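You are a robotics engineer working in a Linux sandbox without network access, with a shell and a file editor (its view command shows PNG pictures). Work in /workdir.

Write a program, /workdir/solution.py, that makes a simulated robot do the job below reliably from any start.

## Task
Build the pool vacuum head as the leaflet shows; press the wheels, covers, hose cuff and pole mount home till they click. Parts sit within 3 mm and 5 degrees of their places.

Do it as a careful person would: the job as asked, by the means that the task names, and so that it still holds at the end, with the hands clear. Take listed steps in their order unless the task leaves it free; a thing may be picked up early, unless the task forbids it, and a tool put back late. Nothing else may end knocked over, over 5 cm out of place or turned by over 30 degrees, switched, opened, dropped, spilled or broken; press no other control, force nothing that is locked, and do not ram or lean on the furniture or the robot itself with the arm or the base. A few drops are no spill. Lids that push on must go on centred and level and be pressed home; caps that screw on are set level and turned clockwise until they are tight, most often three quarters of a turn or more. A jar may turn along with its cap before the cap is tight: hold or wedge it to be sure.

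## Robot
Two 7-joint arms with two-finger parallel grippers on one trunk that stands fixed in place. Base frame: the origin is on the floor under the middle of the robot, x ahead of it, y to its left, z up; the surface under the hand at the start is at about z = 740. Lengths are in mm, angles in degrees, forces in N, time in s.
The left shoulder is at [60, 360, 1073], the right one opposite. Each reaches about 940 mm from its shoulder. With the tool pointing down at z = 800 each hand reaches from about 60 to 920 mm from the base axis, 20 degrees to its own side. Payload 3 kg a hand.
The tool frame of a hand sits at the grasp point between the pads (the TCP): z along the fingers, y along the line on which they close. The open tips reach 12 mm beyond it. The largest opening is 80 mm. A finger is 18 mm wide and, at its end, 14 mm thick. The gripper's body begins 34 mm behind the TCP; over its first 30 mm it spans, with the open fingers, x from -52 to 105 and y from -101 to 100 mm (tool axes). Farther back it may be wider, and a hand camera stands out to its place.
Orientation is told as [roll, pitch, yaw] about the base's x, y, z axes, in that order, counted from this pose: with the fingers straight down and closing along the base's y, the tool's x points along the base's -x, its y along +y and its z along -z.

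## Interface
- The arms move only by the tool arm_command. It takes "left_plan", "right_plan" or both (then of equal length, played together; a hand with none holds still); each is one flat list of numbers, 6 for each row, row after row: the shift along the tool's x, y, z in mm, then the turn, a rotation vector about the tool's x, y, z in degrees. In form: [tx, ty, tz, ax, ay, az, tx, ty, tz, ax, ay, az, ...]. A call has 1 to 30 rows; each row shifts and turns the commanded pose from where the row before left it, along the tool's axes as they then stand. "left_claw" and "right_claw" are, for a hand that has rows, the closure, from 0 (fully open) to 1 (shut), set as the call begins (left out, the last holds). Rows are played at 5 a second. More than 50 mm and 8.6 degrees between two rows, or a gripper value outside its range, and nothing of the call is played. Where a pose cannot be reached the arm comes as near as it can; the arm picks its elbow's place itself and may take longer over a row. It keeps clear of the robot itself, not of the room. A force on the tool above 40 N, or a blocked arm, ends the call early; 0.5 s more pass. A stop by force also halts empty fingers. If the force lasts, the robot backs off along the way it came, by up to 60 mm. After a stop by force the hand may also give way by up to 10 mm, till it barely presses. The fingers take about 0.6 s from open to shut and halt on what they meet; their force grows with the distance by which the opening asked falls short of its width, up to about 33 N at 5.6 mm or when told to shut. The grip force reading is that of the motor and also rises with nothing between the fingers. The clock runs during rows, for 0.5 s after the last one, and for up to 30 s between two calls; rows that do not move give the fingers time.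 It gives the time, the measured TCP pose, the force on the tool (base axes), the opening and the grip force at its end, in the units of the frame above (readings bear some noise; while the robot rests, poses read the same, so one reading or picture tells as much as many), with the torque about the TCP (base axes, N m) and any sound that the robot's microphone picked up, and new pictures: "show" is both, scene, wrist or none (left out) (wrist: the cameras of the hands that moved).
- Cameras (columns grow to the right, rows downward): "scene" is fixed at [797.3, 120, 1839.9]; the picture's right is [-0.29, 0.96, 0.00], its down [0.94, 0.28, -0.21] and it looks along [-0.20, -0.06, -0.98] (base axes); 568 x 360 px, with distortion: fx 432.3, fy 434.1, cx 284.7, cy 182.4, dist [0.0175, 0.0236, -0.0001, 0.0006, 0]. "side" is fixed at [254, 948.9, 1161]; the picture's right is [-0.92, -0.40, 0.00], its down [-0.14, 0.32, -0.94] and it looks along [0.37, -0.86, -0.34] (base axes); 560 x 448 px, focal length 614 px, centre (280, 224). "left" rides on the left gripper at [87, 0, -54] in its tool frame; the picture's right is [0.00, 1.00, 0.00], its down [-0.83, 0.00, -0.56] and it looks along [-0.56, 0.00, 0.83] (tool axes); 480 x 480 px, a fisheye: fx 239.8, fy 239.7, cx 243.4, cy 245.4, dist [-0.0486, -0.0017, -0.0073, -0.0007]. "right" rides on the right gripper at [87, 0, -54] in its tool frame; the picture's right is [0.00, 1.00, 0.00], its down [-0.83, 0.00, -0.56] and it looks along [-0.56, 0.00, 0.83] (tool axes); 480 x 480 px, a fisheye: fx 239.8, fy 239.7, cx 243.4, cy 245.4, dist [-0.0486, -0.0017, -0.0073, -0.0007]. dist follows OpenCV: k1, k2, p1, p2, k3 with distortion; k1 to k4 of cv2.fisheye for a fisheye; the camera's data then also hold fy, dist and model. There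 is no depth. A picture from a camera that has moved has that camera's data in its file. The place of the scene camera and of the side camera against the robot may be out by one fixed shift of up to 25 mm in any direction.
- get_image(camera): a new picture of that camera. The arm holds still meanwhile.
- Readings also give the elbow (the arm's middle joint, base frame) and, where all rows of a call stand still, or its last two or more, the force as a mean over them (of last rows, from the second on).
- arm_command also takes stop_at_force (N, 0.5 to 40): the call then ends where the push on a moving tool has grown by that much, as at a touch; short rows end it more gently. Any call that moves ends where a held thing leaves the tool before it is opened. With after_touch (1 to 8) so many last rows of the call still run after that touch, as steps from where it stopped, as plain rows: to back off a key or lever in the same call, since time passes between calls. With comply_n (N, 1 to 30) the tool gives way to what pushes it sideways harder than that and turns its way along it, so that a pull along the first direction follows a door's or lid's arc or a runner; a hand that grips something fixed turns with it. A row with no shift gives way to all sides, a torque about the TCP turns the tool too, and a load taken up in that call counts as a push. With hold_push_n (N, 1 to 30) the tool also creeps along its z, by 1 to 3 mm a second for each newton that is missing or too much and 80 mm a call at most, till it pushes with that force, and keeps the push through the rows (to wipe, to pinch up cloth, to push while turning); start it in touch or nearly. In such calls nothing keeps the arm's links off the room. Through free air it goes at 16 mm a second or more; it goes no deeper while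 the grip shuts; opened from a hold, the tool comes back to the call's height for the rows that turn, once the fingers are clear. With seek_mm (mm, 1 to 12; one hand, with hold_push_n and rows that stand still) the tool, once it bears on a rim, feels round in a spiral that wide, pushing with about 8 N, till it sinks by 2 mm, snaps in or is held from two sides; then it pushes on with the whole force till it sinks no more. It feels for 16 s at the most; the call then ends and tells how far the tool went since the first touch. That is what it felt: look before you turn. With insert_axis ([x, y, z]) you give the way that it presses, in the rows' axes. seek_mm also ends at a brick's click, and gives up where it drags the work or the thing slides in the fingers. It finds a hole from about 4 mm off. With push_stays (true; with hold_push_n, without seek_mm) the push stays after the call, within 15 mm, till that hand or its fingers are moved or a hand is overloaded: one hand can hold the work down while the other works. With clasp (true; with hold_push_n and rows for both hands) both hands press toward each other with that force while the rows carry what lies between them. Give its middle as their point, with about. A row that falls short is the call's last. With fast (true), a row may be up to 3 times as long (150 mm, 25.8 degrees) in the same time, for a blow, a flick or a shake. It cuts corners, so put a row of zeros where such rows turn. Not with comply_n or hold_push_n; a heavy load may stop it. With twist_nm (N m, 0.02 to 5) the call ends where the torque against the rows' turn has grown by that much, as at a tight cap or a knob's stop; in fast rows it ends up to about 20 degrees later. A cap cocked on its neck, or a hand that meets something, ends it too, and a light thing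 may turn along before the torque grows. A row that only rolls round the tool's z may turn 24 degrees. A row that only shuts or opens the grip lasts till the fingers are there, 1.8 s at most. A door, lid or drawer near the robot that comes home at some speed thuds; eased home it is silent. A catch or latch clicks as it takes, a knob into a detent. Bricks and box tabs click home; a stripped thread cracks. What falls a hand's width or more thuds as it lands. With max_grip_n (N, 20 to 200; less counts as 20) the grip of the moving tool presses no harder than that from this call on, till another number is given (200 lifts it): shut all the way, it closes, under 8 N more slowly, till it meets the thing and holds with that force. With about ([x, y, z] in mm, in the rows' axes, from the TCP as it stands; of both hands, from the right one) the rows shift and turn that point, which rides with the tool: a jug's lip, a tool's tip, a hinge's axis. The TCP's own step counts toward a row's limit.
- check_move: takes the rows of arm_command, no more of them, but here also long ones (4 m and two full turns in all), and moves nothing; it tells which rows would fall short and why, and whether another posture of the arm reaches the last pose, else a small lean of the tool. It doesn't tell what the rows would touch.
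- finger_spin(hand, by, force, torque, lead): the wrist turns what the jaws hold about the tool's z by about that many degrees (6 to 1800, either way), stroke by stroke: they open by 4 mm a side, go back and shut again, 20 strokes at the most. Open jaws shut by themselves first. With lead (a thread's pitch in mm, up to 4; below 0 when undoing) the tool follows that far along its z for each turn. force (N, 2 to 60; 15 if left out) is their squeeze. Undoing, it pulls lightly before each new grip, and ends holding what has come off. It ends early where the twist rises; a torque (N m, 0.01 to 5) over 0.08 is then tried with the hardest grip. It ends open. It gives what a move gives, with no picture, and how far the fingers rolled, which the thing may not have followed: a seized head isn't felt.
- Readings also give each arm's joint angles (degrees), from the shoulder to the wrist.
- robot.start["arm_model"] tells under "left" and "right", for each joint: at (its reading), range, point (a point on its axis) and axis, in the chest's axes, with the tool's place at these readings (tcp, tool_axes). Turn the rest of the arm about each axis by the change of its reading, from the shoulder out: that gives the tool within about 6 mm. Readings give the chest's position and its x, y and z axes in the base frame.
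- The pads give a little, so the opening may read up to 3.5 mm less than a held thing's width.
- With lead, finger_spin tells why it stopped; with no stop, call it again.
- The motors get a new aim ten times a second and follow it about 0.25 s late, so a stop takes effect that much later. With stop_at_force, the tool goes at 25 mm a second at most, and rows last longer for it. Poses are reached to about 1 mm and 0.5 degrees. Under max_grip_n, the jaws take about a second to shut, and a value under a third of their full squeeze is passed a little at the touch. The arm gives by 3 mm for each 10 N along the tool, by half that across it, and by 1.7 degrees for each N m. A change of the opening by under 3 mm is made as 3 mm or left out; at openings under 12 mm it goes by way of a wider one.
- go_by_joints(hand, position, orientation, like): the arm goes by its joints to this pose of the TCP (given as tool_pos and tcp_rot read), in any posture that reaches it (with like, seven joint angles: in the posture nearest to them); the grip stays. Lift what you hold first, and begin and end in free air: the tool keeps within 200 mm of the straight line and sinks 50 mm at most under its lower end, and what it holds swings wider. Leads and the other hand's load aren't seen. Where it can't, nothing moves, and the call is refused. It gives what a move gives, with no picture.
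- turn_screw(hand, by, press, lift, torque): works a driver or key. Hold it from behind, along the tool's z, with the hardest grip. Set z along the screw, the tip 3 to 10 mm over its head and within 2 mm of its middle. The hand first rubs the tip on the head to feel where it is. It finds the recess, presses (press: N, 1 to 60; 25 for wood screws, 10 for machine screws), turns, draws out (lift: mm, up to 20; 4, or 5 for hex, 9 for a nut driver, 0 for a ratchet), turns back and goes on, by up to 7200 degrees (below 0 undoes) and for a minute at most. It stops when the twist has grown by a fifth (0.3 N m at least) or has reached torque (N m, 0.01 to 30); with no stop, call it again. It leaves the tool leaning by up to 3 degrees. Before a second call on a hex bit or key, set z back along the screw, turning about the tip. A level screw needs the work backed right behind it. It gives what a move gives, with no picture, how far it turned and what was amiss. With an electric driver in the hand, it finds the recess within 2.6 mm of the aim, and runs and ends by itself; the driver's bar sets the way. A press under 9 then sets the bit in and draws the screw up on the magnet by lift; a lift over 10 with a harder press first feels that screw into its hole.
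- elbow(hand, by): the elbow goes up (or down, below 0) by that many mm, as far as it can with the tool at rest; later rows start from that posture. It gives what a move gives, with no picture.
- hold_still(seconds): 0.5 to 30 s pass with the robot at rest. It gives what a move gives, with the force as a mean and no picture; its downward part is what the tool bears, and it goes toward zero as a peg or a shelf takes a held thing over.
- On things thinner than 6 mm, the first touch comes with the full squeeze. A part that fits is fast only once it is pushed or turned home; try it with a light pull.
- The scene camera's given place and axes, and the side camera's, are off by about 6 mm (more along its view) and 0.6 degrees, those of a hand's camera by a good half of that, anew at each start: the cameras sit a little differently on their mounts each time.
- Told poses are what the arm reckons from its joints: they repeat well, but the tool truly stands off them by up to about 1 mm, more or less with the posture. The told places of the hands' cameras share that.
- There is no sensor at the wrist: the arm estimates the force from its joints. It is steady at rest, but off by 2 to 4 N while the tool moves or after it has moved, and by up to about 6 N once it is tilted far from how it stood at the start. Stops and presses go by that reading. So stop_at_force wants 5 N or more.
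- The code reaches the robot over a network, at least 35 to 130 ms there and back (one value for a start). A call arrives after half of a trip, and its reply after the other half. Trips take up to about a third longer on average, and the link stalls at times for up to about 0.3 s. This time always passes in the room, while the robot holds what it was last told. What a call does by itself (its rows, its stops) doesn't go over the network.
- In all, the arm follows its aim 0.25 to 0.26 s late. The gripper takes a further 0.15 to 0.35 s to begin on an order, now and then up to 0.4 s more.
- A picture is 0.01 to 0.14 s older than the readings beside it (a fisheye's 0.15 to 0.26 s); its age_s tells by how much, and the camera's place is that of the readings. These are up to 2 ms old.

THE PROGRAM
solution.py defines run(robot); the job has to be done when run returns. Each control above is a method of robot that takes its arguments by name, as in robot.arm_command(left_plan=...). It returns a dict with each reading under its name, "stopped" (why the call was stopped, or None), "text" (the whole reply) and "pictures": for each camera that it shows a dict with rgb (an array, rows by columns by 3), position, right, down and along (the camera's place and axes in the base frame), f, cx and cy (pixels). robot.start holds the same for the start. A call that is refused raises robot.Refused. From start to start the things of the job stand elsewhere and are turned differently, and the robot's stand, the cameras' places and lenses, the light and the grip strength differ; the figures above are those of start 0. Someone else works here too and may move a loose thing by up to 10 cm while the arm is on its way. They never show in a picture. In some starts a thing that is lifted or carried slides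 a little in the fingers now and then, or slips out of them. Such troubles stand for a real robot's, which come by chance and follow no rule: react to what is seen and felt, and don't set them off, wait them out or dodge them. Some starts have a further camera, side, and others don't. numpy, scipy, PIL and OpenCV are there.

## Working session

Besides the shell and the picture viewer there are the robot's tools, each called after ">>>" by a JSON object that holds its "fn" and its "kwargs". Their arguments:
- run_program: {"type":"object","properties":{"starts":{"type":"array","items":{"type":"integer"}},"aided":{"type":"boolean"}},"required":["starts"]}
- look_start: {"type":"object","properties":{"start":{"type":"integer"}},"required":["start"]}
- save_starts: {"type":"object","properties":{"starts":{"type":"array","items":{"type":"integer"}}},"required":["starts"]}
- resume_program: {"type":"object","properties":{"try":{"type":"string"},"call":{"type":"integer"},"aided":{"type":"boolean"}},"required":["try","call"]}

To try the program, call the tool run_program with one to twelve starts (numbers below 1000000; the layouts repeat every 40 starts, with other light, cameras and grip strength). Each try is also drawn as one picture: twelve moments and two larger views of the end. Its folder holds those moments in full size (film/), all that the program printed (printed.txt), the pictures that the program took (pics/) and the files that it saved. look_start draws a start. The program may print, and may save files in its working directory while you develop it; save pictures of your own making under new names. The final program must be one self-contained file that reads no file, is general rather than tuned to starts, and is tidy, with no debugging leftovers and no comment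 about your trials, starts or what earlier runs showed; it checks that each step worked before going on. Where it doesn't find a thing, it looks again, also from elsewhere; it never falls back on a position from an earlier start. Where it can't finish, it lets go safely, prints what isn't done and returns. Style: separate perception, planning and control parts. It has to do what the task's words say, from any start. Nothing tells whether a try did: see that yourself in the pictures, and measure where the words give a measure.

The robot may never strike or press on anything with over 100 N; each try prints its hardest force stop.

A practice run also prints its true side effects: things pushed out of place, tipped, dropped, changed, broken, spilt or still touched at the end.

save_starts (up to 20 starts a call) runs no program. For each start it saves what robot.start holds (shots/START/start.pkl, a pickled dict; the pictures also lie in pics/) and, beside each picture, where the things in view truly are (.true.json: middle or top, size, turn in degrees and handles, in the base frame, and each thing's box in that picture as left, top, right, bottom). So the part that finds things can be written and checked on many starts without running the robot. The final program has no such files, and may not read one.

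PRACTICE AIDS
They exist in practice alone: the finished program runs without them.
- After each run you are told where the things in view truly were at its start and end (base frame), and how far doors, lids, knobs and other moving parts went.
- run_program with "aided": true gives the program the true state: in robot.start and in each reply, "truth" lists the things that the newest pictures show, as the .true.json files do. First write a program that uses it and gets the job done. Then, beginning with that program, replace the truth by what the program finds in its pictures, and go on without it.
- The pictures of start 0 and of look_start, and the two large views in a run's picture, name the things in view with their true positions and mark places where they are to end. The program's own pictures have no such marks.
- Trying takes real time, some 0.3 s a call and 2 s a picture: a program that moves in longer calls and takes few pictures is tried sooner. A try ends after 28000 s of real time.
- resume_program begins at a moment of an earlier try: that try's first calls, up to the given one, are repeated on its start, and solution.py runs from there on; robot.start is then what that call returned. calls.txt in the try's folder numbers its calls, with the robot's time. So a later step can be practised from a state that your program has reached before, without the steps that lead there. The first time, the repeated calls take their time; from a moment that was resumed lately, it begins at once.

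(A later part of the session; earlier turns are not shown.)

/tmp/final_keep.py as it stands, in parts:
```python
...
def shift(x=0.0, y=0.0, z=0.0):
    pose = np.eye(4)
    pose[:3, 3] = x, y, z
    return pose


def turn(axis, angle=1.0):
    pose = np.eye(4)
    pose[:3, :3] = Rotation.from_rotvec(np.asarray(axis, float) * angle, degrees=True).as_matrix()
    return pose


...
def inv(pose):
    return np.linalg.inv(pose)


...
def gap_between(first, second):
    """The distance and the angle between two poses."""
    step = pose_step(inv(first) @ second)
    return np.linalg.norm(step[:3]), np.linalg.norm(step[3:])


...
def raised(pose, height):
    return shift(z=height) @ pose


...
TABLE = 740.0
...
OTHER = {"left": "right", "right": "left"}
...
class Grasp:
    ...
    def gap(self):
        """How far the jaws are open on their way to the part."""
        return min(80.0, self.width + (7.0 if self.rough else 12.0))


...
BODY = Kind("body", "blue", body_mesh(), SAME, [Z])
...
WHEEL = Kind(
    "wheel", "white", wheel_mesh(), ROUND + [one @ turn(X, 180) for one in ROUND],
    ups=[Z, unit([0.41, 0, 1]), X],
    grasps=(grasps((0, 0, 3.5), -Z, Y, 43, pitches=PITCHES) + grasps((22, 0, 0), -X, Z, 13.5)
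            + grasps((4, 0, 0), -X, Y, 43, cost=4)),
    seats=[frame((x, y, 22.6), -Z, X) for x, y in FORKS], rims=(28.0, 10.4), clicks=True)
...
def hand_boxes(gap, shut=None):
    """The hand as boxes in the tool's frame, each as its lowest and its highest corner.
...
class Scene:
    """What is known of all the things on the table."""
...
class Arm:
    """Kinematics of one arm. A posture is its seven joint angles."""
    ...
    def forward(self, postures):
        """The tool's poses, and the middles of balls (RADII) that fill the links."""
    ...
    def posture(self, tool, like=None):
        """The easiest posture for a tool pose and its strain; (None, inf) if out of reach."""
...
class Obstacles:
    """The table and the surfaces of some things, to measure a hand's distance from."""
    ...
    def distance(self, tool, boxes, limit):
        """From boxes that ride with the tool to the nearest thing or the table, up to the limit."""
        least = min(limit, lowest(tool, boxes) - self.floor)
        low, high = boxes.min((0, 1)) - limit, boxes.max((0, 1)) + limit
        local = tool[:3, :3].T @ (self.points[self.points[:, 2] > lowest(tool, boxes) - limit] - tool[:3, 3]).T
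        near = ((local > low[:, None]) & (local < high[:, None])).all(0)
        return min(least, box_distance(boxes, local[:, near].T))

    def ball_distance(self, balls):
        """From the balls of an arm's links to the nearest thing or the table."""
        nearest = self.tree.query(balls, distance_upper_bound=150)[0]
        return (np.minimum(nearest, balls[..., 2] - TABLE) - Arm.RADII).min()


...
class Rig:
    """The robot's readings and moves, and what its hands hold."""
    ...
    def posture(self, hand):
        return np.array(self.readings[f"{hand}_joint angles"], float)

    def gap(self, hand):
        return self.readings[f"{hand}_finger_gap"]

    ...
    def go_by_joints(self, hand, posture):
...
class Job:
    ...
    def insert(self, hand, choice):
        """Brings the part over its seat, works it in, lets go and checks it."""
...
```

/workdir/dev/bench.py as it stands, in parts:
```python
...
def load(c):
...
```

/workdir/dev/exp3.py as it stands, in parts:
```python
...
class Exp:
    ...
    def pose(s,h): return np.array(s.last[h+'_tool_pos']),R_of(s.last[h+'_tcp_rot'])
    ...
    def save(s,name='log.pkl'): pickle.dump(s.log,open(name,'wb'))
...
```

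View /workdir/runs/050_start260/film.png

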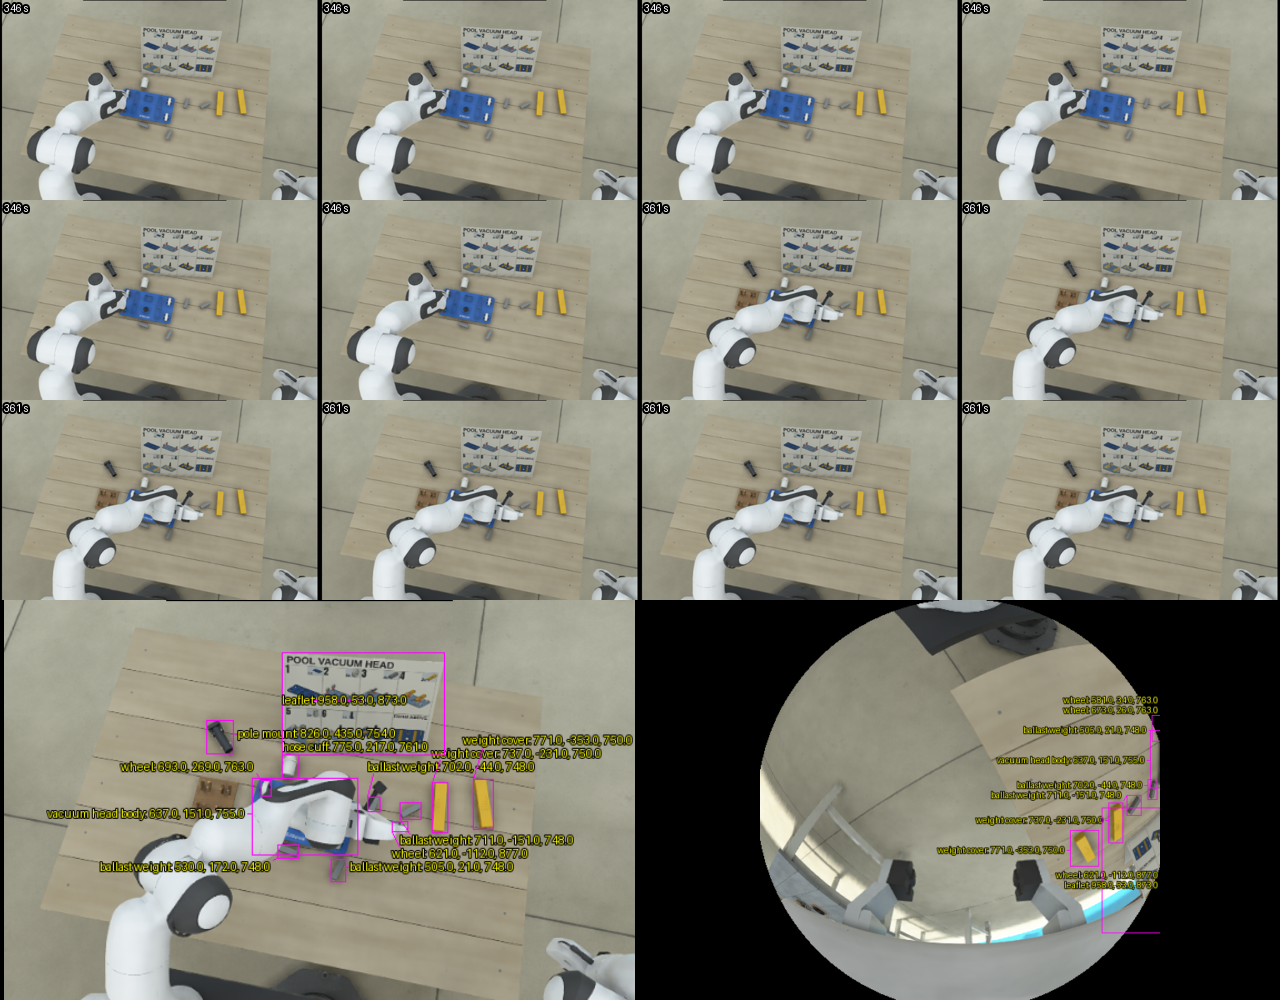

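```bash
cd /workdir; ls runs/050_start260/film runs/051_start260/film; cat > /tmp/durs.py <<'E'
import glob,collections
c=collections.Counter()
for f in sorted(glob.glob('runs/0[34][06789]_*/calls.txt')):
    if not any(k in f for k in('036_','037_','038_','039_','040_')): continue
    t0=0
    for l in open(f):
        p=l.split(); t=float(p[1])
        if p[3]=='go_by_joints': c[int(t-t0)]+=1
        t0=t
print(sorted(c.items()))
E
python3 /tmp/durs.py; cat dev/pathtest.py | head -40; cat dev/tail.py | head -90
```

```text
runs/050_start260/film:
00_346s.png
01_346s.png
02_346s.png
03_346s.png
04_346s.png
05_346s.png
06_361s.png
07_361s.png
08_361s.png
09_361s.png
10_361s.png
11_361s.png

runs/051_start260/film:
00_346s.png
01_346s.png
02_346s.png
03_364s.png
04_364s.png
05_364s.png
06_364s.png
07_364s.png
08_364s.png
09_368s.png
10_368s.png
11_368s.png
[(0, 4), (1, 971), (2, 1349), (3, 1321), (4, 618), (5, 218), (6, 133), (7, 69), (8, 26), (9, 40), (10, 21), (11, 21), (12, 18), (13, 12), (14, 6), (15, 2), (16, 5), (19, 2), (31, 4), (32, 10), (33, 12), (34, 10), (36, 14)]
exec(open('/workdir/dev/lib.py').read())
rng=np.random.default_rng(1)
res={}
def old_paths(self,start,goal):
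    ends = [lowest(tool, self.boxes) for tool in self.arm.forward([start, goal])[0]]
    self.obstacles.floor = min(CRUISE, *ends) - BERTH
    least = min(BERTH, self.room(start) - 1, self.room(goal) - 1)
    if self.room(goal) < 4: return
    for route in self.routes(start,goal):
        stops=[start]+route+[goal]
        if all(self.is_clear(a, b, least) for a, b in zip(stops, stops[1:])): yield stops[1:]
for f in sys.argv[1:]:
    R=Run(f); st=R.log[0][2]; arms={h:Arm(st['arm_model'][h],st['chest position']) for h in OTHER}
    for k in range(12):
        sc=R.scene(45 if 45 in R.states else 44)
        th=[t for t in sc.things if t.kind in (WHEEL,WEIGHT,POLE_MOUNT,COVER) and t.state=='loose']; th=th[rng.integers(len(th))]
        L=sc.leaflet.pose
        # next to the leaflet
        for _ in range(200):
            p=th.pose.copy(); p=shift(*(L[:2,3]+rng.uniform([-220,-380],[60,380])),p[2,3])@turn(Z,rng.uniform(0,360))@shift(*-p[:3,3])@p
            d=Obstacles(sc.besides(th)).tree.query(apply(p,th.kind.mesh.surface[0]))[0].min()
            dl=Obstacles([sc.leaflet]).tree.query(apply(p,th.kind.mesh.surface[0]))[0].min()
            loc=(inv(L)@p)[:3,3]
            if d>15 and dl<130 and p[0,3]<900 and (abs(loc[0])>215 or k%2 and abs(loc[1])>100): break
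        th.pose=p
        pl=PartPlanner(arms,sc,th); ch=pl.pick(p)
        if ch.cost==np.inf: res['nopick']=res.get('nopick',0)+1; print(f,k,th.kind.name,'nopick',np.round(loc),round(dl)); continue
        h=ch.hand; arm=arms[h]; like=arm.posture(ch.tool)[0]
        gate=arm.posture(gate_of(ch.tool),like)[0]; up=arm.posture(raised(ch.tool,GATE),like)[0]
        mid=arm.posture(shift(480,60*np.sign(arm.shoulder[1]),860)@turn(Z,rng.uniform(-90,90))@TOOL_DOWN)[0]
        o=arms[OTHER[h]]
        for name,a,b,boxes,ob in (('to',arm.parked,gate,hand_boxes(80),Obstacles(sc.besides())),('from',up,mid,load_boxes(th.kind,ch.grasp.pose,ch.grasp.width),Obstacles(sc.besides(th)))):
            if a is None or b is None: print('unreachable',name); continue
            pp=PathPlanner(arm,boxes,ob,o,o.parked,hand_boxes(80))
            r0=next(old_paths(pp,a,b),None); t=time.time(); r1=next(pp.paths(a,b),None)
            key=(name,r0 is not None,r1 is not None); res[key]=res.get(key,0)+1
            if r0 is None or pp.room(a)<8: print(f,k,th.kind.name,name,'lean',round(lean_of(ch.tool)),'room',round(pp.room(a),1),round(pp.room(b),1),None if r1 is None else len(r1),round(time.time()-t,1),flush=True)
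print(res)


# ---- development trace (not part of the final program) ----
import pickle, time, traceback
_run = run
_T = {'f': None, 'clock': 0, 'n': 0}
def _p(*a):
    print(f"{_T['clock']:6.1f} #{_T['n']:<3}", *a, file=_T['f'], flush=True)
def _r(v, n=1): return ' '.join(f'{x:.{n}f}' for x in np.ravel(v))
def _e(kind, pose):
    tr = _T.get('truth') or []; tr = tr['things'] if isinstance(tr, dict) else tr
    c = [t for t in tr if t['name'] == {'weight': 'ballast weight', 'cover': 'weight cover'}.get(kind.name, kind.name)]
    if not c or not kind.seats: return ''
    t = min(c, key=lambda t: np.linalg.norm(pose[:3, 3] - t['centre']))
    return f" err {_r(pose[:3, 3] - t['centre'], 0)} tilt {t.get('tilt')}"
class _Tap:
    def __init__(s, robot):
        s._r = robot; s.start = robot.start; s.Refused = robot.Refused; s.log = open('log.pkl', 'wb')
        pickle.dump(('start', {}, {k: v for k, v in robot.start.items() if k != 'pictures'}), s.log)
    def __getattr__(s, name):
        def f(**k):
            job = _T['job']; state = dict(things=[(t.kind.name, t.state, None if t.pose is None else t.pose.copy(), t.seat) for t in job.scene.things], mounts=dict(job.rig.mounts), holds={h: (o.grasp.pose, o.anchor) for h, o in job.rig.holds.items()})
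            try: r = getattr(s._r, name)(**k)
            except s.Refused as e:
                _p('REFUSED', name, str(e)[:200]); pickle.dump((name, k, str(e)), s.log); raise
            _T['n'] += 1; _T['clock'] = r['clock']
            c = dict(r); c['pictures'] = {h: dict(p, rgb=cv2.imencode('.png', p['rgb'])[1]) for h, p in r['pictures'].items()}
            pickle.dump((name, k, c, state), s.log); s.log.flush()
            if r.get('truth'): _T['truth'] = r['truth']
            extra = [l for l in r['text'].split('\n') if not l.startswith(('left', 'right', 'chest', 'clock', 'stopped', 'picture', 'stops so far'))]
            if r['stopped'] and 'as was asked' not in r['stopped']: extra.append(r['stopped'])
            if extra: _p('   text', name, extra)
            return r
        return f
def _wrap(cls, name, before=None, after=None):
    old = getattr(cls, name) if cls else globals()[name]
    def f(*a, **k):
        b = before(*a, **k) if before else None
        r = old(*a, **k)
        if after: after(r, b, *a, **k)
        return r
    setattr(cls, name, f) if cls else globals().__setitem__(name, f)
def _trace():
    _wrap(Job, '__init__', lambda s, r: _T.__setitem__('job', s))
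    _wrap(Job, 'pick', lambda s, t, c: _p('PICK', t.kind.name, c.hand, f'cost {c.cost:.1f}'))
    _wrap(Job, 'insert', lambda s, h, c: _p('INSERT', h, 'seat', c.seat, f'cost {c.cost:.1f} lean {lean_of(c.tool):.0f}'))
    _wrap(Job, 'hand_over', lambda s, h, c, p: _p('HANDOVER', h, f'cost {c.cost:.1f}'))
    _wrap(Job, 'set_down', lambda s, h: _p('SETDOWN', h))
    _wrap(Job, 'look_for', lambda s, t: _p('LOOKFOR', t.kind.name))
    _wrap(Job, 'close_on', None, lambda r, b, s, h, t, P, g: _p('   closed', h, _r(s.rig.tool(h)[:3, 3]), 'ROUGH' * g.rough, f'w {g.width:.0f} lean {lean_of(s.rig.tool(h)):.0f} gap', s.rig.gap(h), 'off', _r(pose_step(inv(g.pose) @ s.rig.holds[h].anchor))))
    _wrap(Setback, '__init__', lambda s, m: _p('SETBACK', m))
    _wrap(None, 'camera_mount', None, lambda r, b, v, p: _p('   mount', len(v), _r(pose_step(r[0]), 2), f'misfit {r[1]:.1f}'))
    _wrap(None, 'find', None, lambda r, b, k, v, kn, a, t: _p('   find', k[0].name, len(k), 'thorough' * t, [f'{o.kind.name} {_r(o.pose[:3, 3], 0)} up {_r(o.pose[2, :3])} q{o.quality:.2f}{_e(o.kind, o.pose)}' for o in r]))
    _wrap(None, 'sight_lying', None, lambda r, *a: _T.__setitem__('q', r.quality))
    _wrap(Scene, 'follow', lambda s, t, *a: t.pose, lambda r, b, s, t, v, *a: _p('   follow', t.kind.name, len(v), r, f"q{_T['q']:.2f}", _r(t.pose[:3, 3]), 'd', _r((t.pose - b)[:3, 3]), f'{gap_between(b, t.pose)[1]:.1f}deg', _e(t.kind, t.pose)))
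    _wrap(None, 'fit_edges', None, lambda r, *a: _T.setdefault('s', []).append(r.support))
    _wrap(Hold, 'see', lambda s, *a: (_T.__setitem__('s', []), s.anchor)[1], lambda r, b, s, *a: _p('   hold', r, _r(pose_step(inv(b) @ s.grasp.pose)), 'SLID' * (b is not s.anchor), 'sup', _r(_T['s'][::2], 2)))
    _wrap(None, 'sight', None, lambda r, *a: _T.__setitem__('sight', r))
    _wrap(Scene, 'sits', None, lambda r, b, s, t, v: _p('   sits', r, f"q{_T['sight'].quality:.2f}", _r(pose_step(inv(s.body.pose @ t.kind.seats[t.seat]) @ _T['sight'].pose))))
    _wrap(None, 'colour_match', None, lambda r, *a: _T.__setitem__('cm', r))
    _wrap(Scene, 'is_missing', None, lambda r, b, s, t, v: (r or t.state == 'seated') and _p('   missing', t.kind.name, t.state, r, _r(_T['cm'], 2)))
    def glided(r, b, s, h, g, **k):
        if not r or k.get('pace', 25) < 2.5:
            hold = s.holds.get(h); hs = ''
            if hold: hs = 'part in body ' + _r((inv(s.scene.body.pose) @ hold.thing.pose)[:3, 3])
            _p('   glide', h, 'ran' if r else 'STOP', k, 'to goal', _r((g - s.tool(h))[:3, 3]), hs)
    _wrap(Rig, 'glide', None, glided)
def run(robot):
    global print
    _T['f'] = open('trace.txt', 'w'); _pr = print; print = lambda *a, **k: None if str(a[0]).startswith('Setback') else _pr(*a, **k); _trace(); t = time.process_time()
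    try: _run(_Tap(robot))
    except Exception: _p(traceback.format_exc()); raise
    finally: _p('END cpu', round(time.process_time() - t))
```

```bash
cd /workdir; cat > /tmp/room.py <<'E'
import pickle,sys,numpy as np
sys.path.insert(0,'/tmp')
from final_keep import *
st=pickle.load(open('shots/260/start.pkl','rb'))
arm=Arm(st['arm_model']['left'],st['chest position'])
a=np.array([-2.2,24.4,0.2,121.9,7.5,33.5,-4.3]); b=np.array([2.2,48.6,35.0,99.6,97.7,39.4,94.1])
body=shift(644,176,TABLE)@turn(Z,-90)
class T:
    def __init__(s,k,p): s.kind,s.pose=k,p
th=[T(BODY,body)]+[T(WHEEL,body@p) for p in WHEEL.seats if np.linalg.norm((body@p)[:2,3]-(598,298))>10]
print([t.pose[:3,3].round() for t in th])
hb=hand_boxes(42.4); wb=np.array([[[-16,-21,-17],[16,21,26]]],float)
for s in np.linspace(0,1,21):
    (t,),(balls,)=arm.forward(a+s*(b-a))
    o=Obstacles(th)
    d=[o.distance(t,hb[i:i+1],60) for i in range(len(hb))]
    print('%.2f'%s,t[:3,3].round(),'hand %.0f (box %d)'%(min(d),np.argmin(d)),'wheel %.0f'%o.distance(t,wb,60),'links %.0f'%o.ball_distance(balls))
E
python3 /tmp/room.py
cat > /tmp/probe_tail.py <<'E'


def run(robot):
    rig = Rig(robot, Scene())
    a, b = rig.posture("left"), np.array([2.2, 48.6, 35.0, 99.6, 97.7, 39.4, 94.1])
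    for share in SHARES:
        rig.go_by_joints("left", a + share * (b - a))
        r = rig.readings
        print(share, r["clock"], r["left_tool_pos"], r["left_finger_gap"], r["left_joint angles"], r["stopped"],
              [l for l in r["text"].splitlines() if not l.startswith(("left", "right", "chest", "clock"))])
E
(cat /tmp/final_keep.py /tmp/probe_tail.py; echo "SHARES = [0.5, 1.0]") > solution.py
```

```text
[array([644., 176., 740.]), array([690., 298., 763.]), array([598.,  54., 763.]), array([690.,  54., 763.])]
0.00 [636. 375. 846.] hand 60 (box 0) wheel 60 links 228
0.05 [641. 350. 842.] hand 59 (box 9) wheel 49 links 223
0.10 [644. 325. 837.] hand 52 (box 9) wheel 36 links 218
0.15 [647. 300. 833.] hand 48 (box 9) wheel 31 links 214
0.20 [649. 275. 830.] hand 44 (box 8) wheel 30 links 210
0.25 [650. 249. 827.] hand 44 (box 8) wheel 35 links 205
0.30 [651. 223. 825.] hand 43 (box 8) wheel 32 links 201
0.35 [651. 197. 824.] hand 41 (box 8) wheel 30 links 197
0.40 [651. 171. 823.] hand 35 (box 8) wheel 24 links 194
0.45 [650. 145. 823.] hand 36 (box 8) wheel 27 links 189
0.50 [648. 120. 824.] hand 45 (box 8) wheel 32 links 182
0.55 [646.  94. 826.] hand 42 (box 9) wheel 32 links 174
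0.60 [644.  69. 829.] hand 31 (box 9) wheel 23 links 167
0.65 [642.  45. 832.] hand 32 (box 9) wheel 30 links 161
0.70 [639.  21. 837.] hand 39 (box 13) wheel 47 links 154
0.75 [636.  -3. 842.] hand 32 (box 0) wheel 60 links 148
0.80 [633. -26. 848.] hand 21 (box 0) wheel 60 links 143
0.85 [630. -48. 855.] hand 14 (box 1) wheel 60 links 137
0.90 [627. -69. 862.] hand 22 (box 1) wheel 60 links 133
0.95 [624. -89. 870.] hand 22 (box 4) wheel 60 links 129
1.00 [ 621. -109.  879.] hand 37 (box 4) wheel 60 links 85
```

>>> {"fn": "resume_program", "kwargs": {"try": "040_start260", "call": 150}}

```text
start 260: the program ran to its end; ended at 361 s after 2 calls; force stops 0; side effects: vac wheel is still touched; picture: runs/052_start260/film.png
truly, at the start (base frame, mm): vacuum head body middle [642.0, 176.0, 755.0], turned -90.0 degrees; ballast weight middle [711.0, -151.0, 748.0], turned 39.0 degrees; ballast weight middle [505.0, 21.0, 748.0], turned -106.0 degrees; ballast weight middle [702.0, -44.0, 748.0], turned -102.0 degrees; ballast weight middle [530.0, 172.0, 748.0], turned -9.0 degrees; wheel middle [701.0, 547.0, 754.0], turned -34.0 degrees; wheel middle [638.0, 375.0, 768.0], turned -176.0 degrees; wheel middle [513.0, 524.0, 754.0], turned 163.0 degrees; wheel middle [428.0, 252.0, 754.0], turned 30.0 degrees; weight cover middle [737.0, -231.0, 750.0], turned -86.0 degrees; weight cover middle [771.0, -353.0, 750.0], turned -76.0 degrees; hose cuff middle [775.0, 217.0, 761.0], turned -179.0 degrees; pole mount middle [826.0, 435.0, 754.0], turned -47.0 degrees; wheel holder middle [637.0, 411.0, 758.0], turned -89.0 degrees
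truly, at the end (base frame, mm): vacuum head body middle [644.0, 176.0, 755.0], turned -90.0 degrees; ballast weight middle [711.0, -151.0, 748.0], turned 39.0 degrees; ballast weight middle [505.0, 21.0, 748.0], turned -106.0 degrees; ballast weight middle [702.0, -44.0, 748.0], turned -102.0 degrees; ballast weight middle [530.0, 172.0, 748.0], turned -9.0 degrees; wheel middle [689.0, 54.0, 763.0], turned 89.0 degrees; wheel middle [621.0, -112.0, 876.0], turned 0.0 degrees; wheel middle [597.0, 55.0, 763.0], turned -90.0 degrees; wheel middle [691.0, 298.0, 763.0], turned 90.0 degrees; weight cover middle [737.0, -231.0, 750.0], turned -86.0 degrees; weight cover middle [771.0, -353.0, 750.0], turned -76.0 degrees; hose cuff middle [775.0, 217.0, 761.0], turned -179.0 degrees; pole mount middle [826.0, 435.0, 754.0], turned -47.0 degrees; leaflet middle [958.0, 53.0, 873.0], turned -83.0 degrees
0.5 358.5 [647.8, 119.0, 823.4] 42.4 [0.4, 36.6, 17.2, 110.6, 53.2, 36.8, 44.3] None []
1.0 361.1 [621.6, -108.4, 878.2] 42.4 [1.7, 49.0, 35.6, 99.4, 96.8, 39.2, 94.2] None []
```

```bash
cd /workdir; (cat /tmp/final_keep.py /tmp/probe_tail.py; echo "SHARES = [1.0]") > solution.py
```

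```text
(no output)
```

>>> {"fn": "resume_program", "kwargs": {"try": "040_start260", "call": 150}}

```text
start 260: the program ran to its end; ended at 361 s after 1 calls; force stops 0; side effects: vac wheel is still touched; picture: runs/053_start260/film.png
truly, at the start (base frame, mm): vacuum head body middle [642.0, 176.0, 755.0], turned -90.0 degrees; ballast weight middle [711.0, -151.0, 748.0], turned 39.0 degrees; ballast weight middle [505.0, 21.0, 748.0], turned -106.0 degrees; ballast weight middle [702.0, -44.0, 748.0], turned -102.0 degrees; ballast weight middle [530.0, 172.0, 748.0], turned -9.0 degrees; wheel middle [701.0, 547.0, 754.0], turned -34.0 degrees; wheel middle [638.0, 375.0, 768.0], turned -176.0 degrees; wheel middle [513.0, 524.0, 754.0], turned 163.0 degrees; wheel middle [428.0, 252.0, 754.0], turned 30.0 degrees; weight cover middle [737.0, -231.0, 750.0], turned -86.0 degrees; weight cover middle [771.0, -353.0, 750.0], turned -76.0 degrees; hose cuff middle [775.0, 217.0, 761.0], turned -179.0 degrees; pole mount middle [826.0, 435.0, 754.0], turned -47.0 degrees; wheel holder middle [637.0, 411.0, 758.0], turned -89.0 degrees
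truly, at the end (base frame, mm): vacuum head body middle [637.0, 143.0, 755.0], turned -97.0 degrees; ballast weight middle [711.0, -151.0, 748.0], turned 39.0 degrees; ballast weight middle [505.0, 21.0, 748.0], turned -106.0 degrees; ballast weight middle [702.0, -44.0, 748.0], turned -102.0 degrees; ballast weight middle [530.0, 172.0, 748.0], turned -9.0 degrees; wheel middle [669.0, 17.0, 763.0], turned 83.0 degrees; wheel middle [622.0, -119.0, 875.0], turned 1.0 degrees; wheel middle [577.0, 27.0, 763.0], turned -96.0 degrees; wheel middle [697.0, 259.0, 763.0], turned 84.0 degrees; weight cover middle [737.0, -231.0, 750.0], turned -86.0 degrees; weight cover middle [771.0, -353.0, 750.0], turned -76.0 degrees; hose cuff middle [775.0, 217.0, 761.0], turned -179.0 degrees; pole mount middle [826.0, 435.0, 754.0], turned -47.0 degrees; leaflet middle [958.0, 53.0, 873.0], turned -83.0 degrees
1.0 361.1 [620.9, -108.4, 878.2] 41.9 [2.0, 48.8, 35.2, 99.6, 97.1, 39.4, 94.1] None []
```

```bash
cd /workdir; cp /tmp/final_keep.py solution.py; md5sum solution.py
```

```text
b7cb8f1a6d95685aab9b377a463285dc  solution.py
```

```bash
cd /workdir; cat > /tmp/probe_tail.py <<'E'


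def run(robot):
    rig = Rig(robot, Scene())
    a, b = rig.posture("left"), np.array([2.2, 48.6, 35.0, 99.6, 97.7, 39.4, 94.1])
    def body():
        tr = robot.get_image(camera="scene").get("truth") or []
        tr = tr["things"] if isinstance(tr, dict) else tr
        return [t["centre"] for t in tr if "body" in t["name"]]
    def go(share):
        t = robot.hold_still(seconds=0.5)["clock"]
        rig.go_by_joints("left", a + share * (b - a))
        return round(rig.readings["clock"] - t, 2), rig.readings["stopped"]
    for share in (0.3, 0.5, 0.6, 0.7, 0.8, 0.85, 0.9, 0.95, 1.0):
        took = go(share)
        seen = body()
        for s in np.linspace(share, 0, 5)[1:]:
            rig.go_by_joints("left", a + s * (b - a))
        print(share, took, seen, body(), rig.gap("left"))
E
cat /tmp/final_keep.py /tmp/probe_tail.py > solution.py
```

```text
(no output)
```

>>> {"fn": "resume_program", "kwargs": {"try": "040_start260", "call": 150, "aided": true}}

```text
start 260: the program ran to its end; ended at 448 s after 73 calls; force stops 0; side effects: none; picture: runs/054_start260/film.png
truly, at the start (base frame, mm): vacuum head body middle [642.0, 176.0, 755.0], turned -90.0 degrees; ballast weight middle [711.0, -151.0, 748.0], turned 39.0 degrees; ballast weight middle [505.0, 21.0, 748.0], turned -106.0 degrees; ballast weight middle [702.0, -44.0, 748.0], turned -102.0 degrees; ballast weight middle [530.0, 172.0, 748.0], turned -9.0 degrees; wheel middle [701.0, 547.0, 754.0], turned -34.0 degrees; wheel middle [638.0, 375.0, 768.0], turned -176.0 degrees; wheel middle [513.0, 524.0, 754.0], turned 163.0 degrees; wheel middle [428.0, 252.0, 754.0], turned 30.0 degrees; weight cover middle [737.0, -231.0, 750.0], turned -86.0 degrees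; weight cover middle [771.0, -353.0, 750.0], turned -76.0 degrees; hose cuff middle [775.0, 217.0, 761.0], turned -179.0 degrees; pole mount middle [826.0, 435.0, 754.0], turned -47.0 degrees; wheel holder middle [637.0, 411.0, 758.0], turned -89.0 degrees
truly, at the end (base frame, mm): vacuum head body middle [644.0, 176.0, 755.0], turned -90.0 degrees; ballast weight middle [711.0, -151.0, 748.0], turned 39.0 degrees; ballast weight middle [505.0, 22.0, 748.0], turned -107.0 degrees; ballast weight middle [702.0, -44.0, 748.0], turned -102.0 degrees; ballast weight middle [530.0, 172.0, 748.0], turned -9.0 degrees; wheel middle [689.0, 54.0, 763.0], turned 89.0 degrees; wheel middle [459.0, -11.0, 755.0], turned 109.0 degrees; wheel middle [597.0, 55.0, 763.0], turned -90.0 degrees; wheel middle [691.0, 298.0, 763.0], turned 90.0 degrees; weight cover middle [737.0, -231.0, 750.0], turned -86.0 degrees; weight cover middle [771.0, -353.0, 750.0], turned -76.0 degrees; hose cuff middle [775.0, 217.0, 761.0], turned -179.0 degrees; pole mount middle [826.0, 435.0, 754.0], turned -47.0 degrees; wheel holder middle [637.0, 411.0, 758.0], turned -89.0 degrees
0.3 (1.9, None) [[644.0, 176.0, 755.0]] [[644.0, 176.0, 755.0]] 42.4
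0.5 (2.4, None) [[644.0, 176.0, 755.0]] [[644.0, 176.0, 755.0]] 42.4
0.6 (2.8, None) [[644.0, 176.0, 755.0]] [[644.0, 176.0, 755.0]] 42.4
0.7 (3.2, None) [[644.0, 176.0, 755.0]] [[644.0, 176.0, 755.0]] 42.2
0.8 (3.8, None) [[644.0, 176.0, 755.0]] [[644.0, 176.0, 755.0]] 42.2
0.85 (4.8, None) [[644.0, 176.0, 755.0]] [[644.0, 176.0, 755.0]] 42.2
0.9 (4.2, 'stopped (left hand): the held thing left the tool; the commanded pose is now the measured one') [[644.0, 176.0, 755.0]] [[644.0, 176.0, 755.0]] 0.0
0.95 (3.0, None) [[644.0, 176.0, 755.0]] [[644.0, 176.0, 755.0]] 0.0
1.0 (3.9, None) [[644.0, 176.0, 755.0]] [[644.0, 176.0, 755.0]] 0.0
```

```bash
cd /workdir; cp /tmp/final_keep.py solution.py; md5sum solution.py
```

```text
b7cb8f1a6d95685aab9b377a463285dc  solution.py
```

```bash
cd /workdir; ls runs/*/log.pkl | wc -l; cat > /tmp/stops.py <<'E'
import pickle,sys,glob,numpy as np
sys.path.insert(0,'/tmp')
from final_keep import *
rows=[];durs=[]
for f in sorted(glob.glob('runs/*/log.pkl')):
    L=[]
    with open(f,'rb') as h:
        try:
            while True:
                e=pickle.load(h)
                if isinstance(e[2],dict): e[2].pop('pictures',None)
                L.append(e)
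        except Exception: pass
    if not L or 'arm_model' not in L[0][2]: continue
    st=L[0][2]; arms={h:Arm(st['arm_model'][h],st['chest position']) for h in OTHER}; prev=st
    for e in L[1:]:
        if not isinstance(e[2],dict): continue
        r=e[2]
        if e[0]=='go_by_joints' and 'like' in e[1]:
            h=e[1]['hand']; a=np.array(prev[h+'_joint angles']); b=np.array(e[1]['like']); m=np.array(r[h+'_joint angles']); d=b-a
            held=len(e)>3 and h in e[3]['holds']
            if r['stopped']:
                s=np.clip((m-a)@d/(d@d),0,1); off=np.abs(m-a-s*d).max()
                T=arms[h].forward([a,b,m,a+s*d])[0]
                rows.append((np.abs(d).max(),gap_between(T[0],T[1]),s,off,gap_between(T[2],T[3]),held,f[5:17],r['stopped'][20:50]))
            else: durs.append((held,np.abs(m-b).max(),r['clock']-prev['clock'],*d))
        if 'left_joint angles' in r: prev=r
for r in sorted(rows,key=lambda r:r[0]):
    print('maxjoint %3.0f move %3.0fmm %3.0fdeg share %.2f off-line %4.1fdeg tool off %3.0fmm %2.0fdeg held %d %s %s'%(r[0],*r[1],r[2],r[3],*r[4],r[5],r[6],r[7]))
D=np.array(durs); np.save('/tmp/durs.npy',D); print(len(D),'end posture off: pct',np.percentile(D[:,1],[50,90,99,99.9,100]).round(1))
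E
python3 /tmp/stops.py | cut -c1-150
```

```text
135
maxjoint  18 move 153mm  18deg share 0.94 off-line  5.9deg tool off  10mm  1deg held 1 027_start162  the held thing left the tool;
maxjoint  20 move  35mm  31deg share 0.29 off-line  3.6deg tool off   5mm  4deg held 1 017_start5/l : the held thing left the tool
maxjoint  20 move 292mm  45deg share 0.86 off-line  0.4deg tool off   5mm  0deg held 1 017_start20/ : the held thing left the tool
maxjoint  23 move  75mm  30deg share 0.88 off-line  0.5deg tool off   1mm  1deg held 0 028_start160  the held thing left the tool;
maxjoint  27 move 300mm   0deg share 0.91 off-line  0.8deg tool off   3mm  1deg held 1 014_start52/  the held thing left the tool;
maxjoint  32 move 260mm   5deg share 0.55 off-line  1.0deg tool off   2mm  1deg held 1 014_start48/ : the held thing left the tool
maxjoint  34 move  76mm  37deg share 0.62 off-line  0.6deg tool off   1mm  0deg held 1 028_start168 : the held thing left the tool
maxjoint  35 move 180mm   0deg share 0.45 off-line  0.8deg tool off   2mm  1deg held 1 018_start112 : the held thing left the tool
maxjoint  37 move  61mm  46deg share 1.00 off-line  0.3deg tool off   1mm  0deg held 1 014_start52/ : the held thing left the tool
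maxjoint  40 move 366mm  77deg share 0.32 off-line  0.3deg tool off   2mm  0deg held 1 030_start178 : the held thing left the tool
maxjoint  41 move 121mm  63deg share 0.81 off-line  3.5deg tool off   5mm  3deg held 1 020_start20/ : the held thing left the tool
maxjoint  42 move 237mm  67deg share 0.31 off-line  2.6deg tool off   8mm  2deg held 1 026_start158  the held thing left the tool;
maxjoint  43 move 193mm  98deg share 0.19 off-line  8.3deg tool off   3mm  6deg held 1 030_start183 : the held thing left the tool
maxjoint  44 move 207mm   8deg share 0.47 off-line  0.5deg tool off   2mm  0deg held 1 015_start63/ : the held thing left the tool
maxjoint  47 move 263mm  22deg share 0.54 off-line  2.9deg tool off   3mm  1deg held 1 014_start52/ : the held thing left the tool
maxjoint  48 move 204mm 105deg share 0.80 off-line  9.2deg tool off   5mm  8deg held 1 013_start20/ : the held thing left the tool
maxjoint  51 move 108mm  61deg share 0.48 off-line  0.3deg tool off   1mm  0deg held 1 021_start5/l  the held thing left the tool;
maxjoint  53 move 383mm  35deg share 0.80 off-line  6.9deg tool off  84mm  7deg held 1 026_start152 : the held thing left the tool
maxjoint  55 move 136mm  66deg share 1.00 off-line  0.5deg tool off   1mm  1deg held 1 021_start39/ : the held thing left the tool
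maxjoint  57 move 338mm  56deg share 0.54 off-line  2.8deg tool off   6mm  3deg held 1 020_start20/  the held thing left the tool;
maxjoint  69 move 207mm  52deg share 0.30 off-line  8.4deg tool off  11mm  9deg held 1 024_start135  the held thing left the tool;
maxjoint  71 move 313mm  77deg share 0.38 off-line  8.7deg tool off   7mm  8deg held 1 033_start198  the held thing left the tool;
maxjoint  72 move 288mm  62deg share 0.66 off-line  2.7deg tool off   7mm  4deg held 1 035_start214  the held thing left the tool;
maxjoint  75 move 333mm  61deg share 0.18 off-line  2.2deg tool off  13mm  3deg held 1 018_start111  the held thing left the tool;
maxjoint  76 move 150mm 126deg share 0.27 off-line 11.6deg tool off   1mm  9deg held 1 013_start46/  the held thing left the tool;
maxjoint  78 move 420mm 120deg share 0.85 off-line  0.5deg tool off   2mm  0deg held 1 018_start104  the held thing left the tool;
maxjoint  78 move 203mm  45deg share 0.16 off-line  5.1deg tool off  10mm  6deg held 1 020_start20/ : the held thing left the tool
maxjoint  79 move 237mm 100deg share 1.00 off-line  0.6deg tool off   1mm  0deg held 1 018_start111 : the held thing left the tool
maxjoint  80 move 226mm  67deg share 0.89 off-line  2.9deg tool off   8mm  3deg held 1 030_start183  the held thing left the tool;
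maxjoint  85 move  91mm  61deg share 0.09 off-line  3.3deg tool off   4mm  3deg held 1 030_start179  the held thing left the tool;
maxjoint  86 move 381mm  94deg share 0.04 off-line  3.5deg tool off  13mm  3deg held 1 024_start132  the held thing left the tool;
maxjoint  89 move 204mm 173deg share 0.29 off-line 27.3deg tool off   2mm 24deg held 1 020_start20/ : the held thing left the tool
maxjoint  91 move 318mm  92deg share 0.26 off-line  2.6deg tool off  11mm  3deg held 1 018_start104 : the held thing left the tool
maxjoint  95 move 174mm  78deg share 0.75 off-line  9.8deg tool off  10mm  7deg held 1 024_start132  the held thing left the tool;
maxjoint  99 move 208mm  42deg share 0.31 off-line 10.5deg tool off   3mm 10deg held 1 028_start172 : the held thing left the tool
maxjoint 101 move 181mm  99deg share 0.43 off-line 13.7deg tool off   4mm 12deg held 1 027_start162  the held thing left the tool;
maxjoint 105 move 213mm 174deg share 0.07 off-line 15.9deg tool off   4mm  9deg held 1 028_start160 : the held thing left the tool
maxjoint 105 move 374mm  74deg share 0.97 off-line  2.0deg tool off   1mm  2deg held 1 018_start104  the held thing left the tool;
maxjoint 107 move 103mm  54deg share 0.11 off-line  7.6deg tool off   0mm  5deg held 1 023_start124  the held thing left the tool;
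maxjoint 110 move 202mm  45deg share 0.19 off-line 12.9deg tool off   4mm  9deg held 0 010_start2/l : the held thing left the tool
maxjoint 112 move 104mm 120deg share 0.83 off-line  0.4deg tool off   0mm  0deg held 1 013_start20/  the held thing left the tool;
maxjoint 115 move 103mm  72deg share 0.20 off-line  8.0deg tool off   3mm  8deg held 1 013_start46/  the held thing left the tool;
maxjoint 116 move 145mm 120deg share 0.99 off-line  0.8deg tool off   2mm  1deg held 1 027_start160 : the held thing left the tool
maxjoint 126 move 305mm 156deg share 0.85 off-line  0.6deg tool off   2mm  0deg held 1 028_start169 : the held thing left the tool
maxjoint 130 move 359mm 103deg share 0.88 off-line  0.7deg tool off   3mm  0deg held 0 010_start1/l : the held thing left the tool
maxjoint 131 move 300mm  65deg share 0.10 off-line 10.7deg tool off   4mm  7deg held 1 030_start179  the held thing left the tool;
maxjoint 134 move 122mm 131deg share 0.32 off-line  0.5deg tool off   3mm  0deg held 1 014_start55/ : the held thing left the tool
maxjoint 147 move 419mm 125deg share 0.59 off-line  0.7deg tool off   1mm  1deg held 0 013_start46/ : the held thing left the tool
maxjoint 152 move 386mm 125deg share 0.39 off-line  1.0deg tool off   3mm  1deg held 0 027_start165  the held thing left the tool;
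maxjoint 183 move 189mm 125deg share 0.41 off-line 25.5deg tool off  20mm 34deg held 1 018_start101  the held thing left the tool;
maxjoint 216 move 255mm 115deg share 0.31 off-line  1.3deg tool off   1mm  1deg held 1 023_start121 : the held thing left the tool
maxjoint 231 move 176mm 123deg share 0.89 off-line  3.0deg tool off   2mm  4deg held 1 014_start48/ : the held thing left the tool
maxjoint 258 move  52mm 127deg share 0.03 off-line  2.3deg tool off   2mm  2deg held 1 017_start20/  the held thing left the tool;
19332 end posture off: pct [ 1.   2.4  6.  18.3 30.6]
```

```bash
cd /workdir; cat > /tmp/probe_tail.py <<'E'


def run(robot):
    rig = Rig(robot, Scene()); arm = rig.arms["left"]
    a, b = rig.posture("left"), np.array([2.2, 48.6, 35.0, 99.6, 97.7, 39.4, 94.1])
    def body():
        tr = robot.get_image(camera="scene").get("truth") or []
        tr = tr["things"] if isinstance(tr, dict) else tr
        return [t["centre"] for t in tr if "body" in t["name"]]
    def go(share, drop):
        q = a + share * (b - a)
        rig.go_by_joints("left", arm.posture(raised(arm.forward(q)[0][0], -drop), q)[0])
    for drop in (5, 10, 14, 18, 22):
        for s in np.linspace(0, 1, 11): go(s, drop)
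        seen = body()
        print(drop, seen, rig.gap("left"))
        if seen and abs(seen[0][1] - 176) > 3: break
        for s in np.linspace(1, 0, 6): go(s, -25)
E
cat /tmp/final_keep.py /tmp/probe_tail.py > solution.py
cat > /tmp/stops2.py <<'E'
exec(open('/tmp/stops.py').read().replace("rows.append((np.abs(d).max()","""R0=Rotation.from_matrix(T[0][:3,:3]); w=(R0.inv()*Rotation.from_matrix(T[1][:3,:3])).as_rotvec(); u=np.linspace(0,1,201); e_=((R0*Rotation.from_rotvec(u[:,None]*w)).inv()*Rotation.from_matrix(T[2][:3,:3])).magnitude(); J=arms[h].forward(a+u[:,None]*d)[0]; k=np.linalg.norm(J[:,:3,3]-T[2][:3,3],axis=1); ej=(Rotation.from_matrix(J[:,:3,:3]).inv()*Rotation.from_matrix(T[2][:3,:3])).magnitude()
                if off>7: print('pos on joint curve at %.2f (%.0f mm) | rot on joint curve at %.2f (%.1f deg) | rot on slerp at %.2f (%.1f deg) | %s'%(u[k.argmin()],k.min(),u[ej.argmin()],np.degrees(ej.min()),u[e_.argmin()],np.degrees(e_.min()),r['stopped'][-45:]))
                rows.append((np.abs(d).max()""").split('for r in sorted')[0])
E
python3 /tmp/stops2.py
```

```text
pos on joint curve at 0.21 (1 mm) | rot on joint curve at 0.10 (8.3 deg) | rot on slerp at 0.20 (0.8 deg) | l; the commanded pose is now the measured one
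pos on joint curve at 0.78 (1 mm) | rot on joint curve at 0.80 (7.7 deg) | rot on slerp at 0.80 (7.7 deg) | l; the commanded pose is now the measured one
pos on joint curve at 0.28 (1 mm) | rot on joint curve at 0.27 (9.4 deg) | rot on slerp at 0.27 (9.3 deg) | l; the commanded pose is now the measured one
pos on joint curve at 0.23 (1 mm) | rot on joint curve at 0.22 (7.7 deg) | rot on slerp at 0.24 (4.8 deg) | l; the commanded pose is now the measured one
pos on joint curve at 0.52 (1 mm) | rot on joint curve at 0.58 (29.1 deg) | rot on slerp at 0.61 (13.4 deg) | l; the commanded pose is now the measured one
pos on joint curve at 0.28 (1 mm) | rot on joint curve at 0.23 (21.9 deg) | rot on slerp at 0.25 (18.0 deg) | l; the commanded pose is now the measured one
pos on joint curve at 0.11 (0 mm) | rot on joint curve at 0.07 (4.8 deg) | rot on slerp at 0.11 (1.2 deg) | l; the commanded pose is now the measured one
pos on joint curve at 0.70 (1 mm) | rot on joint curve at 0.71 (6.9 deg) | rot on slerp at 0.71 (3.7 deg) | l; the commanded pose is now the measured one
pos on joint curve at 0.35 (2 mm) | rot on joint curve at 0.26 (8.2 deg) | rot on slerp at 0.39 (5.9 deg) | l; the commanded pose is now the measured one
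pos on joint curve at 0.45 (1 mm) | rot on joint curve at 0.47 (11.6 deg) | rot on slerp at 0.47 (6.3 deg) | l; the commanded pose is now the measured one
pos on joint curve at 0.09 (1 mm) | rot on joint curve at 0.06 (8.0 deg) | rot on slerp at 0.07 (5.0 deg) | l; the commanded pose is now the measured one
pos on joint curve at 0.32 (1 mm) | rot on joint curve at 0.20 (7.4 deg) | rot on slerp at 0.30 (6.8 deg) | l; the commanded pose is now the measured one
pos on joint curve at 0.09 (0 mm) | rot on joint curve at 0.05 (5.8 deg) | rot on slerp at 0.11 (2.4 deg) | l; the commanded pose is now the measured one
pos on joint curve at 0.20 (2 mm) | rot on joint curve at 0.17 (5.4 deg) | rot on slerp at 0.17 (5.4 deg) | l; the commanded pose is now the measured one
pos on joint curve at 0.40 (1 mm) | rot on joint curve at 0.41 (7.5 deg) | rot on slerp at 0.42 (4.6 deg) | l; the commanded pose is now the measured one
```

>>> {"fn": "resume_program", "kwargs": {"try": "040_start260", "call": 150, "aided": true}}

```text
start 260: the program ran to its end; ended at 464 s after 91 calls; force stops 0; side effects: vac wheel on the floor; picture: runs/055_start260/film.png
truly, at the start (base frame, mm): vacuum head body middle [642.0, 176.0, 755.0], turned -90.0 degrees; ballast weight middle [711.0, -151.0, 748.0], turned 39.0 degrees; ballast weight middle [505.0, 21.0, 748.0], turned -106.0 degrees; ballast weight middle [702.0, -44.0, 748.0], turned -102.0 degrees; ballast weight middle [530.0, 172.0, 748.0], turned -9.0 degrees; wheel middle [701.0, 547.0, 754.0], turned -34.0 degrees; wheel middle [638.0, 375.0, 768.0], turned -176.0 degrees; wheel middle [513.0, 524.0, 754.0], turned 163.0 degrees; wheel middle [428.0, 252.0, 754.0], turned 30.0 degrees; weight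 cover middle [737.0, -231.0, 750.0], turned -86.0 degrees; weight cover middle [771.0, -353.0, 750.0], turned -76.0 degrees; hose cuff middle [775.0, 217.0, 761.0], turned -179.0 degrees; pole mount middle [826.0, 435.0, 754.0], turned -47.0 degrees; wheel holder middle [637.0, 411.0, 758.0], turned -89.0 degrees
truly, at the end (base frame, mm): vacuum head body middle [644.0, 176.0, 755.0], turned -90.0 degrees; ballast weight middle [711.0, -151.0, 748.0], turned 39.0 degrees; ballast weight middle [505.0, 21.0, 748.0], turned -106.0 degrees; ballast weight middle [702.0, -44.0, 748.0], turned -102.0 degrees; ballast weight middle [530.0, 172.0, 748.0], turned -9.0 degrees; wheel middle [689.0, 54.0, 763.0], turned 89.0 degrees; wheel middle [-249.0, 1752.0, 22.0], turned -166.0 degrees; wheel middle [597.0, 55.0, 763.0], turned -90.0 degrees; wheel middle [691.0, 298.0, 763.0], turned 90.0 degrees; weight cover middle [737.0, -231.0, 750.0], turned -86.0 degrees; weight cover middle [771.0, -353.0, 750.0], turned -76.0 degrees; hose cuff middle [775.0, 217.0, 761.0], turned -179.0 degrees; pole mount middle [826.0, 435.0, 754.0], turned -47.0 degrees; wheel holder middle [637.0, 411.0, 758.0], turned -89.0 degrees
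5 [[644.0, 176.0, 755.0]] 42.4
10 [[644.0, 176.0, 755.0]] 0.0
14 [[644.0, 176.0, 755.0]] 0.0
18 [[644.0, 176.0, 755.0]] 0.0
22 [[644.0, 176.0, 755.0]] 0.0
```

```bash
cd /workdir; cp /tmp/final_keep.py solution.py; md5sum solution.py
```

```text
b7cb8f1a6d95685aab9b377a463285dc  solution.py
```

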